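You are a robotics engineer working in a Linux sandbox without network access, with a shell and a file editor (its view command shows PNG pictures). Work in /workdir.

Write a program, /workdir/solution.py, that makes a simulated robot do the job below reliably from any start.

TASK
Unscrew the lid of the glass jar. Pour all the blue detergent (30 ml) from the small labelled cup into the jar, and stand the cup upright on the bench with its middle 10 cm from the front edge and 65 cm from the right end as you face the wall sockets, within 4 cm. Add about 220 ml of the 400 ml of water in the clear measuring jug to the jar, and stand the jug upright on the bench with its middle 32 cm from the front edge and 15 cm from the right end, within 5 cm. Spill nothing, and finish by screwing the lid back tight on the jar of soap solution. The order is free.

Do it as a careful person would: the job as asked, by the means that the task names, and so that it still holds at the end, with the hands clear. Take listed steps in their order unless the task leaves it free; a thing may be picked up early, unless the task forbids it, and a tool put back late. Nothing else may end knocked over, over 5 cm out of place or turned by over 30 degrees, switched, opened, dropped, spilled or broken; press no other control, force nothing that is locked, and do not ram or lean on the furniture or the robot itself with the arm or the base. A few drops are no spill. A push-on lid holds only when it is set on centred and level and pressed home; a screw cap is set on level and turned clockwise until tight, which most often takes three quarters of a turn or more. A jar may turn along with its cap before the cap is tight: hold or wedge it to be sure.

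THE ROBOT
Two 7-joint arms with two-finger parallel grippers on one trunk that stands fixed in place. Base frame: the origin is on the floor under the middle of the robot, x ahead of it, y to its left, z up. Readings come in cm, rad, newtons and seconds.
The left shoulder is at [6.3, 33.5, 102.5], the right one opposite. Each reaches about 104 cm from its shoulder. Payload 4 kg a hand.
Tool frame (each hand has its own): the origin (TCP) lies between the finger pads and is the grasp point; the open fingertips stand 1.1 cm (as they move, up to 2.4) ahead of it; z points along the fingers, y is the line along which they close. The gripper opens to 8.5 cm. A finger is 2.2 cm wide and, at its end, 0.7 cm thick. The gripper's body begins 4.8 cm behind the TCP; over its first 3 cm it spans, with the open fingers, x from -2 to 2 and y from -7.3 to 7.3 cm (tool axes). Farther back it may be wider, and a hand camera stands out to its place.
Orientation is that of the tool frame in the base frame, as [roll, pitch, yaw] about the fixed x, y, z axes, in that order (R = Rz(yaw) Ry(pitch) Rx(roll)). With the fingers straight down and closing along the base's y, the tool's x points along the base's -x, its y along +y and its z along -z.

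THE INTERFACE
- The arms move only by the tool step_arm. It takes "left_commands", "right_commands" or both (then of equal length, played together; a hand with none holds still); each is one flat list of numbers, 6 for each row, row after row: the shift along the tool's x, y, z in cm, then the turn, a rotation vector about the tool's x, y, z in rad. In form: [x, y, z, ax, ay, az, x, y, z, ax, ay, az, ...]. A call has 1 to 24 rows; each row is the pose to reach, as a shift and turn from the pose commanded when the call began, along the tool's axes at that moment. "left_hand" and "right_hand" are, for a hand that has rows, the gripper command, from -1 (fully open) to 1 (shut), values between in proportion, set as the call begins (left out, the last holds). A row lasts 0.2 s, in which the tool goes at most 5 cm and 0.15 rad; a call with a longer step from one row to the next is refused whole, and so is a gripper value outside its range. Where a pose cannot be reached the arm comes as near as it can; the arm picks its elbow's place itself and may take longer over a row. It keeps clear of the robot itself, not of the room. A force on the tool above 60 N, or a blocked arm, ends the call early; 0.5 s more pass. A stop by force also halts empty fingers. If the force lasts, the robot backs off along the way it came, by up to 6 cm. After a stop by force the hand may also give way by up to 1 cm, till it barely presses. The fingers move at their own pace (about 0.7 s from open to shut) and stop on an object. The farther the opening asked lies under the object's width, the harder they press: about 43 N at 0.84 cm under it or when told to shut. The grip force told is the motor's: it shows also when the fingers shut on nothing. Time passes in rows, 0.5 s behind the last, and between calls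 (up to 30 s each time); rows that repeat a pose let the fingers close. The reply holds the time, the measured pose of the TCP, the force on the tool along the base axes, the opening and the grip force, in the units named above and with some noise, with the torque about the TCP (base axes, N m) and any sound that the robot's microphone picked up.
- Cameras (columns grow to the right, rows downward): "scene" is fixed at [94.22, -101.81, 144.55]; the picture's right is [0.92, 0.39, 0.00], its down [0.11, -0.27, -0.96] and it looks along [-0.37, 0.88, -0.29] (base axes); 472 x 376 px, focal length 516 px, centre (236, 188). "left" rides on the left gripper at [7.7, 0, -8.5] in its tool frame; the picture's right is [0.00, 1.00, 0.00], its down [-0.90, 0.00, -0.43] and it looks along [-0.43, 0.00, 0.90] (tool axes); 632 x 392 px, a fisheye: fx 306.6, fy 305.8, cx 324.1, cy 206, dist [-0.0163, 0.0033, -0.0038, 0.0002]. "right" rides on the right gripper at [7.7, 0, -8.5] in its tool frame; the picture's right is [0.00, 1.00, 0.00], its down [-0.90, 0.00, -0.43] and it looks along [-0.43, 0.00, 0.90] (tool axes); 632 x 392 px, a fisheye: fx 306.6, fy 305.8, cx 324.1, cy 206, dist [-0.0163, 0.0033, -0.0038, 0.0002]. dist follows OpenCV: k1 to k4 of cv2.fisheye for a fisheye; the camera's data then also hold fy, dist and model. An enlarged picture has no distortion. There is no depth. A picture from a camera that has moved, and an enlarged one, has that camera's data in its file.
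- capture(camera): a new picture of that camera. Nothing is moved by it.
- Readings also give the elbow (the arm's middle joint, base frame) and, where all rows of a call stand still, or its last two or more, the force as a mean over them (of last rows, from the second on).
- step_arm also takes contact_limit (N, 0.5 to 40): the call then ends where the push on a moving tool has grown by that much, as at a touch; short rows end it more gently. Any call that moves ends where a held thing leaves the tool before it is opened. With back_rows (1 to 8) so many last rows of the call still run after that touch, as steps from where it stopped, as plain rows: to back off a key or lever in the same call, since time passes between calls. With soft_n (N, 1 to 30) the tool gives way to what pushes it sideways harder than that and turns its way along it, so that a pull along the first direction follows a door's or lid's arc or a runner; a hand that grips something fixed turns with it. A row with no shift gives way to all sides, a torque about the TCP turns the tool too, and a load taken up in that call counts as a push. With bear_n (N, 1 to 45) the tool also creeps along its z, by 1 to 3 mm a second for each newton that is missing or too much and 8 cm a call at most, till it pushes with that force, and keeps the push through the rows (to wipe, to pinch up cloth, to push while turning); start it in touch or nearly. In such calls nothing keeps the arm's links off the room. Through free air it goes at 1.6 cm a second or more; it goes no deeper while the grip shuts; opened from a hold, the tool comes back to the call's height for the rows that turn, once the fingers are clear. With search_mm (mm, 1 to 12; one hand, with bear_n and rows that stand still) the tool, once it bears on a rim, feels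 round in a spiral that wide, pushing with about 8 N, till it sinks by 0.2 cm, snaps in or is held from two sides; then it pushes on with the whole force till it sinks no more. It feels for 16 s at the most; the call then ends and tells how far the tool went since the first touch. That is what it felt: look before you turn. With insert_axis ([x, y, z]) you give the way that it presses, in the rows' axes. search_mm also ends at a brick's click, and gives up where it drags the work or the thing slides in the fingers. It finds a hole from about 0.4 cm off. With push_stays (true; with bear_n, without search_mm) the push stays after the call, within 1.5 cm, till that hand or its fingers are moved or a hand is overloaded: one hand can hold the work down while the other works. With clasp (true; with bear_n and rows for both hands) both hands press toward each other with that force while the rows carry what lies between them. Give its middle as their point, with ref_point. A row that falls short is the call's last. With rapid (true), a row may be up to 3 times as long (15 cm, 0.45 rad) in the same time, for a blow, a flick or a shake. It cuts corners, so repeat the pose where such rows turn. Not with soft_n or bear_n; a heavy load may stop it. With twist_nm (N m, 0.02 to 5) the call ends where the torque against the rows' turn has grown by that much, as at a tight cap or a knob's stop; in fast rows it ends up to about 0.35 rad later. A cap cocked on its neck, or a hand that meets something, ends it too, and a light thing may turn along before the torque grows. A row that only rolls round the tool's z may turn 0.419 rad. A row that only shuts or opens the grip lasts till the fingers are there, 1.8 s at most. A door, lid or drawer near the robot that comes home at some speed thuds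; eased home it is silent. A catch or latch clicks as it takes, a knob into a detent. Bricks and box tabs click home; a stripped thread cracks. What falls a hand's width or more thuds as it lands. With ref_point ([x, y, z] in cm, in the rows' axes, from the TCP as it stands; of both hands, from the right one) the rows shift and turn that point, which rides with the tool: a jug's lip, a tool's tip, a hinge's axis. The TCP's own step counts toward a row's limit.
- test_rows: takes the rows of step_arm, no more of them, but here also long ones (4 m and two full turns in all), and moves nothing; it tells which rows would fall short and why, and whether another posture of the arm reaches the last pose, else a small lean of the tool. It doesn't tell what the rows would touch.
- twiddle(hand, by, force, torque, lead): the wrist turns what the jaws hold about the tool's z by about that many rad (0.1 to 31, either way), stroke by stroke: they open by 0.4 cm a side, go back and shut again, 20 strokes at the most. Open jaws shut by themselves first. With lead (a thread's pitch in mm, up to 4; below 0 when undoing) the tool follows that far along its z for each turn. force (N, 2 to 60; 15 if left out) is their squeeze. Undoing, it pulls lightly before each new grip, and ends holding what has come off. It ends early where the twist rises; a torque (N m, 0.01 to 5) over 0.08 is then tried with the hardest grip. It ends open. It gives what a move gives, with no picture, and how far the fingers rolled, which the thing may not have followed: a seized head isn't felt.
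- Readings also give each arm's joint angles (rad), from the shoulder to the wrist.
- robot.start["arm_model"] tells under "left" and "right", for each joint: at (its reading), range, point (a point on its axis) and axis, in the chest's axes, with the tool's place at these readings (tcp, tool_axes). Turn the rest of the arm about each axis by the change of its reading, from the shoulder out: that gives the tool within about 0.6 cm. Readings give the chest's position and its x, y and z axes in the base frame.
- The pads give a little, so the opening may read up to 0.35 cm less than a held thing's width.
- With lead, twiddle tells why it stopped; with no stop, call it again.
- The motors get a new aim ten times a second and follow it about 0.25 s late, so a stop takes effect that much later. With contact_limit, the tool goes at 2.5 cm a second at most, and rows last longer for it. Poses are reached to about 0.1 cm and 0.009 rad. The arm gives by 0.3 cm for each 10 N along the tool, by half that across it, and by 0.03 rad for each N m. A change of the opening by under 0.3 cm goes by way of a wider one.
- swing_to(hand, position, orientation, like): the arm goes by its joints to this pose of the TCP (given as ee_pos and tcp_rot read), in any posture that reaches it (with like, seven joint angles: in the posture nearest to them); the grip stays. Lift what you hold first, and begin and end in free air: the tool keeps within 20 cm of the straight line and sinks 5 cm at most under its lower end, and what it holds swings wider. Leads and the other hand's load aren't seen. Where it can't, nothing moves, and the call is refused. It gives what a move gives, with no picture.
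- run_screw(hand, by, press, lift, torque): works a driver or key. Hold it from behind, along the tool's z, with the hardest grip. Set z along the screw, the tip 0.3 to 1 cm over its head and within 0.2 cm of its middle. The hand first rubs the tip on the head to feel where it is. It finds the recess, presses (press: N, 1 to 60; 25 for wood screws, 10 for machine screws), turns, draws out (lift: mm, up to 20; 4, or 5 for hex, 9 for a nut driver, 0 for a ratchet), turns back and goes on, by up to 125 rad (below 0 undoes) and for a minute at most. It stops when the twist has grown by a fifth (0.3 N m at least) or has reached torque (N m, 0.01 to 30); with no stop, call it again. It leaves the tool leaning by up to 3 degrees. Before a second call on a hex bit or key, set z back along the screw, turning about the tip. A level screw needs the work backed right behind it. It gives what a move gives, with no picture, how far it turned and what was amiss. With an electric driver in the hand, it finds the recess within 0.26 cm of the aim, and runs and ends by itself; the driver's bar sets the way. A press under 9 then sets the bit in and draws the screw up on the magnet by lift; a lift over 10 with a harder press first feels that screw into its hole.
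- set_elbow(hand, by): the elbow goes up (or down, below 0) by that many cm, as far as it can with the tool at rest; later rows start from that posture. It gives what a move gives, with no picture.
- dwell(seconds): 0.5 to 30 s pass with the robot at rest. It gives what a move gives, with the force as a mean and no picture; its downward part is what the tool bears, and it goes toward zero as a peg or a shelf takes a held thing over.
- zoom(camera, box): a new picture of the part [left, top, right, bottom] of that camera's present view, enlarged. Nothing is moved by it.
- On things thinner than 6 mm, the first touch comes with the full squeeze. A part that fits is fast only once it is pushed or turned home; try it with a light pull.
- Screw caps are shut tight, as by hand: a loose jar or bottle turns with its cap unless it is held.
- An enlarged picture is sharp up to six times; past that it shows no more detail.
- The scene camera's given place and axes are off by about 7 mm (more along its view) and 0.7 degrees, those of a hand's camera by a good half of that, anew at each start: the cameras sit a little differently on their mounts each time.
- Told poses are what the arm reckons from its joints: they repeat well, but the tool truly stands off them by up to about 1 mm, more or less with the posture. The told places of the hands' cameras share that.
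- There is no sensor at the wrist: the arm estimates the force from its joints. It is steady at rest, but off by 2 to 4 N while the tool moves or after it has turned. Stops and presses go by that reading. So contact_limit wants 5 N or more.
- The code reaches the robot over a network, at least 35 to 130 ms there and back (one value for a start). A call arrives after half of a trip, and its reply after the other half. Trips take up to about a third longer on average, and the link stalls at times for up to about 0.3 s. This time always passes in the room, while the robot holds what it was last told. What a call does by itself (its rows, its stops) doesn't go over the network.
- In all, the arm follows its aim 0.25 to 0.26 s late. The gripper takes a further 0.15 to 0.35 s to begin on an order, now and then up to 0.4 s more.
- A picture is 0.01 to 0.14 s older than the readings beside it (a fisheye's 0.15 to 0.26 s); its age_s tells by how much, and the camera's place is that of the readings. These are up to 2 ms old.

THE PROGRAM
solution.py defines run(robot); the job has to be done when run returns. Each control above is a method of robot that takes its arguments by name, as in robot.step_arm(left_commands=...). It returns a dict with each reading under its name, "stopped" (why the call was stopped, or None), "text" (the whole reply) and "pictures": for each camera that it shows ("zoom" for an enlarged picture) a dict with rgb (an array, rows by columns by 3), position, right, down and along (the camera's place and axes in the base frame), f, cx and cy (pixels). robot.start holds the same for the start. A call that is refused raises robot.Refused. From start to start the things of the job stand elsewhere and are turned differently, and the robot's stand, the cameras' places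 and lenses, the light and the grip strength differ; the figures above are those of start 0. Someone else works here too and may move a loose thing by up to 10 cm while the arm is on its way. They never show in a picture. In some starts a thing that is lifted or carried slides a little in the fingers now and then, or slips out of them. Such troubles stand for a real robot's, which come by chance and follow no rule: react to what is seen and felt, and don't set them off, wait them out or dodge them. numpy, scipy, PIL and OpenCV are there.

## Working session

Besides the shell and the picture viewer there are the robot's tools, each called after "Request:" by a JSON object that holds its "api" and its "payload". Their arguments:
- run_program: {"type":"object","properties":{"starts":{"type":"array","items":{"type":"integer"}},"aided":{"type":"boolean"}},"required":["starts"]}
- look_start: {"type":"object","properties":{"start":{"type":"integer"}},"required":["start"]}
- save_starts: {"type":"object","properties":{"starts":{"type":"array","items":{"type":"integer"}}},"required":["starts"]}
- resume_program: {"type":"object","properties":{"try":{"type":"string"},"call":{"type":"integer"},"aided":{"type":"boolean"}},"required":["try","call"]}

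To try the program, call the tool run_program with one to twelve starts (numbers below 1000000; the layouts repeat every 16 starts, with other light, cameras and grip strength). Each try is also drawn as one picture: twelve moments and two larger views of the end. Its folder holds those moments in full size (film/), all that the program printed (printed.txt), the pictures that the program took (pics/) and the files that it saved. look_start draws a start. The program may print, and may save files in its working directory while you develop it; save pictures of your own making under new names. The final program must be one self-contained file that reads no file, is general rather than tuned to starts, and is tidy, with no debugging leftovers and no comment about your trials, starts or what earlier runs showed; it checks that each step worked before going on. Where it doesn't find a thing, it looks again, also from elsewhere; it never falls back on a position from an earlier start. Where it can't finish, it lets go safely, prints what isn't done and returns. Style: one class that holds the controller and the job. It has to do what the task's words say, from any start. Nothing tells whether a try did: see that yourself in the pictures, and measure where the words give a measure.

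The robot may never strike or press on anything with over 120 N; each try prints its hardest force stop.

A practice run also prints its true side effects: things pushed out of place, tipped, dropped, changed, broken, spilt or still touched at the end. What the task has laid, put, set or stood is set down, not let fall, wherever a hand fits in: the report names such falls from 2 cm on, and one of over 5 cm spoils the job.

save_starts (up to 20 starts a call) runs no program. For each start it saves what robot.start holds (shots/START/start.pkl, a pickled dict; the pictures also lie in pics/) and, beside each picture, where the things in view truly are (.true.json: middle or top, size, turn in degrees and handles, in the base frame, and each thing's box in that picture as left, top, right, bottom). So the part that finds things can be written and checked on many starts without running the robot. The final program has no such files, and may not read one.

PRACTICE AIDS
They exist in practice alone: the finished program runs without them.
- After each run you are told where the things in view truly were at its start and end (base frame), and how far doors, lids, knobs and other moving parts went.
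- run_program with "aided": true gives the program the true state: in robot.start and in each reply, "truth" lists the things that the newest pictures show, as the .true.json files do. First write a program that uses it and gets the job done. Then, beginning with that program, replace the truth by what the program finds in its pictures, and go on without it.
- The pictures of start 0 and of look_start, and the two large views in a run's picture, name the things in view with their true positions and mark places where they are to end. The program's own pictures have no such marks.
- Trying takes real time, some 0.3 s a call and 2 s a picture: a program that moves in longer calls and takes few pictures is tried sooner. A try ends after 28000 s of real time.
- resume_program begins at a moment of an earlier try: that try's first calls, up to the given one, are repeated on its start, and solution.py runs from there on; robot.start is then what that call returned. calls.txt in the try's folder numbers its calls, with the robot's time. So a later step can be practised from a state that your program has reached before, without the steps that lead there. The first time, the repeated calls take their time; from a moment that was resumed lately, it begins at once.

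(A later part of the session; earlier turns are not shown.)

```bash
cd /workdir; grep -n "bear_n\|twist_nm\|twiddle" runs/00[2-9]*/solution.py | cut -c1-260 | awk -F/ '!s[$3]++' | head -12; for r in 005 006; do echo $r; cat runs/${r}_start12/printed.txt | grep -v "^ *\[" | cut -c1-150 | tail -22; done
```

```text
runs/006_start12/solution.py:94:            r=b.turn('right',l,UP,-40,twist_nm=1.2,bear_n=8); b.show('right','turn'); tr('coin jar','lid')
005
turn t 46.9 right [58.8, -1.07, 99.93] [3.141, 0.0, 0.529] F [1.8, -1.3, 0.6] T [0.22, 0.22, -0.09] w 7.96 41.8 stop None 
pull t 48.1 right [58.76, -1.11, 100.25] [-3.14, 0.0, 0.527] F [1.5, -1.4, -0.1] T [0.24, 0.33, -0.34] w 7.96 41.8 stop None 
again t 48.9 right [58.76, -1.11, 100.24] [-3.14, 0.0, 0.527] F [1.7, -1.5, -0.4] T [0.2, 0.37, -0.33] w 7.96 41.9 stop None 
back t 52.9 right [58.81, -1.04, 100.0] [-3.137, 0.002, -0.872] F [1.8, -0.8, -1.2] T [-0.13, 0.12, -0.05] w 8.51 0.1 stop None 
grip t 54.8 right [58.81, -1.05, 100.01] [-3.138, 0.002, -0.872] F [2.5, -0.3, 1.7] T [-0.1, 0.34, -0.06] w 7.96 41.5 stop None 
turn t 56.8 right [58.76, -1.09, 100.02] [3.14, 0.002, -0.178] F [1.1, -0.3, 0.3] T [0.19, 0.38, -0.24] w 7.96 41.4 stop None 
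turn t 58.8 right [58.75, -1.1, 100.03] [3.14, 0.002, 0.522] F [1.2, -0.9, -0.1] T [0.1, 0.22, -0.08] w 7.96 41.6 stop None 
pull t 60.0 right [58.78, -1.1, 100.36] [3.14, 0.002, 0.52] F [1.1, -1.4, -0.7] T [0.19, 0.14, -0.2] w 7.96 40.6 stop None 
again t 60.8 right [58.76, -1.1, 100.34] [3.14, 0.002, 0.52] F [1.0, -1.6, -0.7] T [0.26, 0.15, -0.2] w 7.96 41.1 stop None 
back t 64.8 right [58.8, -1.07, 100.01] [-3.138, 0.002, -0.866] F [-0.5, 1.0, 0.3] T [-0.22, -0.1, 0.04] w 8.51 0.0 stop None 
grip t 66.5 right [58.8, -1.07, 100.06] [-3.138, 0.0, -0.868] F [0.5, 0.3, 0.4] T [-0.16, 0.15, 0.01] w 7.96 41.3 stop None 
turn t 68.5 right [58.77, -1.11, 100.06] [3.14, 0.0, -0.169] F [0.6, -0.6, -1.5] T [0.18, 0.15, -0.38] w 7.96 41.8 stop None 
turn t 70.5 right [58.76, -1.1, 100.06] [3.14, 0.002, 0.524] F [1.1, 0.0, -1.5] T [-0.05, 0.23, -0.18] w 7.96 41.7 stop None 
pull t 71.7 right [58.78, -1.11, 100.44] [3.14, 0.002, 0.522] F [0.1, -0.7, -2.1] T [0.0, 0.19, -0.29] w 7.96 41.8 stop None 
again t 72.5 right [58.77, -1.11, 100.41] [3.14, 0.002, 0.522] F [-0.3, -0.2, -1.8] T [-0.1, 0.2, -0.34] w 7.96 41.5 stop None 
back t 76.4 right [58.82, -1.12, 100.11] [-3.136, 0.004, -0.876] F [2.2, -0.5, 1.9] T [0.1, 0.4, -0.11] w 8.51 0.0 stop None 
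grip t 78.1 right [58.81, -1.12, 100.16] [-3.134, 0.004, -0.874] F [2.0, -0.7, 4.2] T [0.02, 0.35, -0.26] w 7.99 42.1 stop None 
turn t 80.1 right [58.81, -1.13, 100.18] [-3.14, 0.007, -0.18] F [1.5, 0.6, 1.2] T [0.01, 0.38, -0.25] w 7.99 41.8 stop None 
turn t 82.1 right [58.86, -1.07, 100.18] [-3.138, 0.005, 0.52] F [-0.1, -1.6, -0.1] T [0.04, 0.19, -0.22] w 7.99 41.6 stop None 
pull t 83.3 right [58.86, -1.09, 100.5] [-3.138, 0.005, 0.519] F [0.2, -0.8, -0.6] T [-0.03, 0.31, -0.28] w 7.99 41.5 stop None 
again t 84.1 right [58.86, -1.08, 100.48] [-3.138, 0.005, 0.519] F [0.5, -0.6, -0.3] T [-0.06, 0.36, -0.31] w 7.99 42.1 stop None 
back t 88.1 right [58.74, -1.07, 100.24] [-3.14, 0.0, -0.878] F [1.2, 1.0, -0.3] T [-0.19, 0.26, -0.03] w 8.51 0.1 stop None 
006
```

```bash
cd /workdir; sed -n '/^def run/,$p' runs/006_start12/solution.py | cut -c1-220; cat runs/006_start12/log.txt | cut -c1-170 | head -30;  sed -n '/^def run/,$p' runs/007_start12/solution.py | cut -c1-220; cat runs/007_start12/log.txt | cut -c1-170 | head -40
```

```text
def run(robot):
    b=B(robot); UP=np.array([0,0,1.])
    def tr(*n): print('    ',[(b.T[k]['centre'],b.T[k]['yaw'],b.T[k]['tilt']) for k in n],b.T['lid']['foot_top_z'],'L',b.last['left_ft_torque'],b.last['left_tcp_rot'],[l for l in b.last['text'].split('\n') if not l.start
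    b.cap('scene'); tr('coin jar','lid')
    l=np.array([58.8,-1.1,99.8])
    for j in range(8):
        b.turn('right',l,UP,5 if j<4 else 15,shift=[0,0,0.01]); b.show('right','turn'); tr('coin jar','lid')
    b.move('right',l+[0,0,4]); b.show('right','up'); tr('coin jar','lid')
    b.move('right',l+[0,0,1.5],frame(30,90))
    b.move('right',l-[0,0,0.5],frame(30,90),v=0.2,contact_limit=6); b.show('right','down'); tr('coin jar','lid')
    for k in range(6):
        for j in range(2):
            r=b.turn('right',l,UP,-40,twist_nm=1.2,bear_n=8); b.show('right','turn'); tr('coin jar','lid')
            if r['stopped']: break
        if r['stopped']: break
        b.grip('right',8.5)
        b.move('right',l,frame(30,90))
        b.grip('right',0)
    for j in range(3):
        r=b.turn('right',l,UP,-5); b.show('right','more'); tr('coin jar','lid')
    b.grip('right',8.5); tr('coin jar','lid')
     [([58.8, -1.1, 94.2], -169.0, 0), ([58.8, -1.1, 98.7], -169.0, 0)] [97.4, 100.0] L [-0.01, 0.02, 0.15] [-3.135, -1.398, -0.185] ['heard: pop']
turn t 32.0 right [58.9, -1.13, 99.94] [-3.138, 0.004, -0.784] F [-0.1, -1.3, -0.5] T [0.13, 0.14, -0.28] w 7.92 41.6 stop None 
     [([58.8, -1.1, 94.2], -169.0, 0), ([58.9, -1.1, 98.8], -164.0, 0)] [97.6, 100.1] L [0.0, 0.11, 0.13] [-3.136, -1.397, -0.185] []
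turn t 32.8 right [58.88, -1.12, 99.93] [-3.138, 0.004, -0.698] F [-0.3, -0.8, 1.3] T [-0.1, 0.16, -0.15] w 7.92 42.0 stop None 
     [([58.8, -1.1, 94.2], -169.0, 0), ([58.9, -1.1, 98.8], -159.0, 0)] [97.5, 100.1] L [-0.01, 0.11, -0.03] [-3.134, -1.398, -0.185] []
turn t 33.7 right [58.86, -1.11, 99.93] [-3.136, 0.004, -0.614] F [0.2, -0.8, 2.9] T [0.03, 0.06, -0.09] w 7.92 41.3 stop None 
     [([58.8, -1.1, 94.2], -169.0, 0), ([58.8, -1.1, 98.8], -155.0, 0)] [97.5, 100.1] L [0.01, 0.06, 0.15] [-3.134, -1.398, -0.185] []
turn t 34.5 right [58.85, -1.15, 99.93] [-3.138, 0.003, -0.527] F [0.4, -0.4, 4.1] T [0.01, 0.33, -0.06] w 7.92 41.6 stop None 
     [([58.8, -1.1, 94.2], -169.0, 0), ([58.8, -1.1, 98.8], -150.0, 0)] [97.5, 100.1] L [-0.02, 0.02, 0.17] [-3.134, -1.398, -0.185] []
turn t 35.7 right [58.86, -1.08, 99.93] [-3.138, 0.003, -0.265] F [1.8, -0.4, 2.5] T [0.02, 0.39, -0.37] w 7.92 41.8 stop None 
     [([58.8, -1.1, 94.2], -169.0, 0), ([58.8, -1.1, 98.8], -135.0, 0)] [97.5, 100.1] L [-0.06, 0.02, 0.02] [-3.134, -1.398, -0.185] []
turn t 36.9 right [58.86, -1.1, 99.93] [-3.138, 0.004, 0.0] F [2.5, 0.1, -0.7] T [-0.19, 0.4, 0.11] w 7.92 41.6 stop None 
     [([58.8, -1.1, 94.2], -169.0, 0), ([58.8, -1.1, 98.8], -119.0, 0)] [97.6, 100.1] L [-0.04, 0.05, -0.03] [-3.134, -1.398, -0.185] []
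turn t 38.1 right [58.91, -1.05, 99.93] [-3.138, 0.003, 0.262] F [1.5, -0.1, -1.0] T [-0.2, 0.55, -0.1] w 7.92 41.6 stop None 
     [([58.8, -1.1, 94.2], -169.0, 0), ([58.9, -1.1, 98.8], -104.0, 0)] [97.6, 100.1] L [0.05, 0.12, 0.0] [-3.138, -1.398, -0.181] []
turn t 39.4 right [58.87, -1.02, 99.93] [-3.138, 0.003, 0.522] F [1.0, -2.4, -0.3] T [0.01, 0.26, 0.04] w 7.92 41.7 stop None 
     [([58.8, -1.1, 94.2], -169.0, 0), ([58.8, -1.1, 98.8], -90.0, 0)] [97.6, 100.1] L [0.04, 0.12, 0.03] [-3.14, -1.398, -0.18] []
up t 40.4 right [58.76, -1.03, 103.81] [-3.138, 0.003, 0.522] F [-0.2, -0.6, -0.7] T [0.03, 0.23, -0.08] w 7.92 41.9 stop None 
     [([58.8, -1.1, 94.2], -169.0, 0), ([58.7, -1.1, 102.7], -90.0, 0)] [101.4, 104.0] L [0.11, 0.16, 0.15] [-3.135, -1.398, -0.185] []
STOP stopped in row 11 (right hand): the force on the tool changed by as much as was asked; the commanded pose now lies on the row's line, as far along as the tool got
down t 43.9 right [58.82, -1.04, 99.94] [3.138, 0.001, 0.531] F [0.0, 0.3, 1.2] T [-0.1, 0.08, 0.2] w 7.92 42.1 stop stopped in row 11 (right hand): the force on the tool
     [([58.8, -1.1, 94.2], -169.0, 0), ([58.8, -1.1, 98.8], -89.0, 0)] [97.5, 100.2] L [0.02, 0.0, 0.06] [-3.136, -1.398, -0.183] ["stopped in row 11 (right hand): the fo
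turn t 45.9 right [58.88, -1.08, 99.9] [-3.138, -0.002, -0.166] F [-0.3, 1.6, 5.9] T [-0.29, 0.23, -0.08] w 7.92 42.0 stop None 
     [([58.8, -1.1, 94.2], -169.0, 0), ([58.9, -1.1, 98.8], -129.0, 0)] [97.5, 100.1] L [-0.05, -0.02, -0.03] [-3.135, -1.398, -0.187] []
turn t 47.9 right [58.84, -1.16, 99.89] [-3.14, -0.007, -0.866] F [0.1, 0.4, 8.0] T [0.13, 0.18, -0.13] w 7.92 41.5 stop None 
     [([58.8, -1.1, 94.2], -169.0, 0), ([58.8, -1.2, 98.8], -169.0, 1)] [97.5, 100.1] L [0.04, 0.11, 0.14] [-3.135, -1.398, -0.187] []
turn t 57.2 right [58.81, -1.14, 98.87] [-3.14, 0.0, -0.142] F [0.9, -1.7, 7.5] T [0.23, 0.15, 1.15] w 7.96 41.4 stop None 
     [([58.7, -1.1, 94.2], -171.0, 0), ([58.7, -1.1, 98.8], 179.0, 0)] [97.6, 100.1] L [-0.05, -0.1, -0.91] [-3.138, -1.396, -0.215] ['heard: snap']
turn t 59.6 right [58.7, -1.12, 98.29] [-3.139, -0.002, -0.825] F [-1.0, -1.9, 4.6] T [0.18, -0.23, 1.54] w 7.88 39.9 stop None 
     [([58.7, -1.1, 94.2], -173.0, 0), ([58.7, -1.1, 98.8], 169.0, 0)] [97.6, 100.1] L [0.12, 0.25, -1.36] [-3.133, -1.395, -0.234] []
def run(robot):
    b=B(robot); UP=np.array([0,0,1.])
    def tr(tag):
        l=b.last; print(tag,l['clock'],'z',l['right_ee_pos'][2],'yaw',round(np.degrees(l['right_tcp_rot'][2]),1),'F',l['right_contact_force'],'Tz',l['right_ft_torque'][2],'w',l['right_grip_width'],'| jar',b.T['coin jar']
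    def rel(z,a=0,n=1,**kw):
        r=b.note(robot.step_arm(right_commands=[v for k in range(1,n+1) for v in [0,0,z*k/n,0,0,float(np.radians(a))*k/n]],**kw))
        if r['stopped']: print(r['stopped'][:70])
    b.cap('scene'); tr('start')
    b.grip('right',0); tr('grip')
    b.note(robot.dwell(seconds=3)); tr('dwell')
    for j in range(8): rel(-0.15); tr('pull')
    for j in range(8): rel(0.15)
    for j in range(8): rel(0.15); tr('push')
    for j in range(8): rel(-0.15); tr('ease')
    for j in range(8): rel(-0.15); tr('pull')
start 29.4 z 99.77 yaw -49.9 F [1.0, -0.3, -0.4] Tz 0.12 w 8.51 | jar -169.0 90.0 lid -169.0 [97.4, 100.0] L 0.9 0.14
   !! heard: pop 31.3 pop
grip 31.3 z 99.8 yaw -50.0 F [0.7, -0.2, -1.0] Tz -0.09 w 7.92 | jar -169.0 90.0 lid -169.0 [97.4, 100.0] L 1.2 0.08
dwell 34.9 z 99.81 yaw -50.0 F [0.8, -0.4, -1.0] Tz -0.09 w 7.92 | jar -169.0 90.0 lid -169.0 [97.4, 100.0] L 1.0 0.07
pull 35.6 z 99.96 yaw -50.0 F [1.0, -0.5, -1.8] Tz -0.18 w 7.92 | jar -169.0 90.0 lid -169.0 [97.6, 100.1] L 1.6 0.08
pull 36.4 z 100.09 yaw -50.0 F [0.9, 0.2, -1.5] Tz -0.26 w 7.92 | jar -169.0 90.0 lid -169.0 [97.7, 100.2] L 0.9 0.02
pull 37.2 z 100.27 yaw -50.0 F [1.3, -0.1, -2.1] Tz -0.22 w 7.92 | jar -169.0 90.0 lid -169.0 [97.9, 100.4] L 1.2 -0.03
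pull 38.0 z 100.38 yaw -50.0 F [2.3, 0.2, -2.7] Tz -0.21 w 7.92 | jar -169.0 90.0 lid -169.0 [98.0, 100.5] L 1.2 0.02
pull 38.8 z 100.62 yaw -50.0 F [2.2, -0.6, -1.6] Tz -0.23 w 7.92 | jar -169.0 90.0 lid -169.0 [98.2, 100.8] L 1.0 0.03
pull 39.6 z 100.69 yaw -50.0 F [2.1, -0.7, -1.5] Tz -0.15 w 7.92 | jar -169.0 90.0 lid -169.0 [98.3, 100.8] L 1.1 0.04
pull 40.4 z 100.84 yaw -50.0 F [1.6, -0.8, -1.7] Tz -0.13 w 7.92 | jar -169.0 90.0 lid -169.0 [98.4, 101.0] L 1.1 0.09
pull 41.2 z 100.98 yaw -50.0 F [1.6, -1.9, -1.7] Tz -0.21 w 7.92 | jar -169.0 90.0 lid -169.0 [98.6, 101.1] L 1.1 0.11
push 48.5 z 99.94 yaw -50.0 F [2.8, -1.4, 4.3] Tz 0.1 w 7.92 | jar -169.0 90.0 lid -169.0 [97.5, 100.1] L 0.9 -0.08
push 49.2 z 99.92 yaw -49.9 F [2.7, -1.6, 5.4] Tz 0.02 w 7.92 | jar -169.0 90.0 lid -169.0 [97.5, 100.1] L 0.7 0.16
push 50.0 z 99.92 yaw -49.9 F [2.3, -2.2, 6.8] Tz 0.07 w 7.92 | jar -169.0 90.0 lid -169.0 [97.5, 100.1] L 0.7 0.18
   !! heard: snap 50.8 snap
push 50.8 z 99.83 yaw -49.9 F [0.2, -2.3, 10.0] Tz -0.16 w 7.92 | jar -169.0 90.0 lid -169.0 [97.4, 100.0] L 1.0 0.25
push 51.6 z 99.83 yaw -49.9 F [2.7, -1.3, 11.1] Tz -0.15 w 7.92 | jar -169.0 90.0 lid -169.0 [97.4, 100.0] L 0.8 -0.06
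push 52.4 z 99.83 yaw -49.8 F [0.9, -1.5, 15.3] Tz 0.01 w 7.92 | jar -169.0 90.0 lid -169.0 [97.4, 100.0] L 2.7 -0.36
push 53.2 z 99.83 yaw -49.8 F [2.5, -1.8, 14.2] Tz 0.07 w 7.92 | jar -169.0 90.0 lid -169.0 [97.4, 100.0] L 1.0 -0.11
push 54.0 z 99.82 yaw -49.8 F [3.6, -1.4, 15.6] Tz -0.04 w 7.92 | jar -169.0 90.0 lid -169.0 [97.4, 100.0] L 0.1 0.21
ease 54.8 z 99.82 yaw -49.8 F [2.6, -1.0, 17.0] Tz -0.06 w 7.92 | jar -169.0 90.0 lid -169.0 [97.4, 100.0] L 1.0 0.39
ease 55.6 z 99.82 yaw -49.8 F [3.9, -1.0, 13.0] Tz -0.25 w 7.92 | jar -169.0 90.0 lid -169.0 [97.4, 100.0] L 0.8 0.17
ease 56.4 z 99.82 yaw -49.9 F [3.6, -1.2, 10.7] Tz -0.23 w 7.92 | jar -168.0 90.0 lid -169.0 [97.4, 100.0] L 0.1 0.04
ease 57.2 z 99.82 yaw -49.9 F [3.2, -2.2, 9.0] Tz -0.18 w 7.92 | jar -168.0 90.0 lid -169.0 [97.4, 100.0] L 0.4 -0.02
ease 58.0 z 99.82 yaw -49.9 F [2.3, -2.1, 8.5] Tz -0.12 w 7.92 | jar -168.0 90.0 lid -169.0 [97.4, 100.0] L 1.2 0.09
ease 58.8 z 99.82 yaw -49.9 F [2.7, -1.4, 5.6] Tz -0.09 w 7.92 | jar -168.0 90.0 lid -169.0 [97.4, 100.0] L 0.2 0.22
ease 59.6 z 99.83 yaw -49.9 F [3.1, -2.4, 2.7] Tz -0.09 w 7.92 | jar -168.0 90.0 lid -169.0 [97.4, 100.0] L 0.3 0.11
ease 60.4 z 99.83 yaw -49.9 F [1.6, -2.4, 1.3] Tz -0.08 w 7.92 | jar -168.0 90.0 lid -169.0 [97.4, 100.0] L 0.5 0.09
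pull 61.2 z 99.83 yaw -49.9 F [1.9, -3.3, -1.4] Tz -0.15 w 7.92 | jar -168.0 90.0 lid -169.0 [97.4, 100.0] L 0.5 0.06
   !! heard: pop 62.1 pop
pull 62.1 z 100.15 yaw -49.9 F [0.6, -2.3, -0.1] Tz -0.23 w 7.92 | jar -168.0 90.0 lid -170.0 [97.8, 100.3] L 0.9 0.19
pull 62.9 z 100.24 yaw -50.0 F [0.4, -2.4, 0.2] Tz -0.18 w 7.92 | jar -168.0 90.0 lid -170.0 [97.8, 100.4] L 1.3 0.15
pull 63.7 z 100.39 yaw -50.0 F [0.8, -2.6, 0.1] Tz -0.22 w 7.92 | jar -168.0 90.0 lid -170.0 [98.0, 100.6] L 1.4 0.17
pull 64.5 z 100.54 yaw -50.0 F [0.1, -1.6, -0.4] Tz -0.11 w 7.92 | jar -168.0 90.0 lid -170.0 [98.1, 100.7] L 1.3 0.18
pull 65.3 z 100.7 yaw -50.0 F [0.1, -1.9, 0.0] Tz -0.12 w 7.92 | jar -168.0 90.0 lid -170.0 [98.3, 100.9] L 1.4 0.17
pull 66.1 z 100.88 yaw -50.0 F [0.3, -1.6, -0.9] Tz -0.14 w 7.92 | jar -168.0 90.0 lid -170.0 [98.5, 101.0] L 1.3 0.15
pull 66.9 z 100.99 yaw -50.0 F [0.7, -1.9, -1.0] Tz -0.14 w 7.92 | jar -168.0 90.0 lid -170.0 [98.6, 101.2] L 1.1 0.15
```

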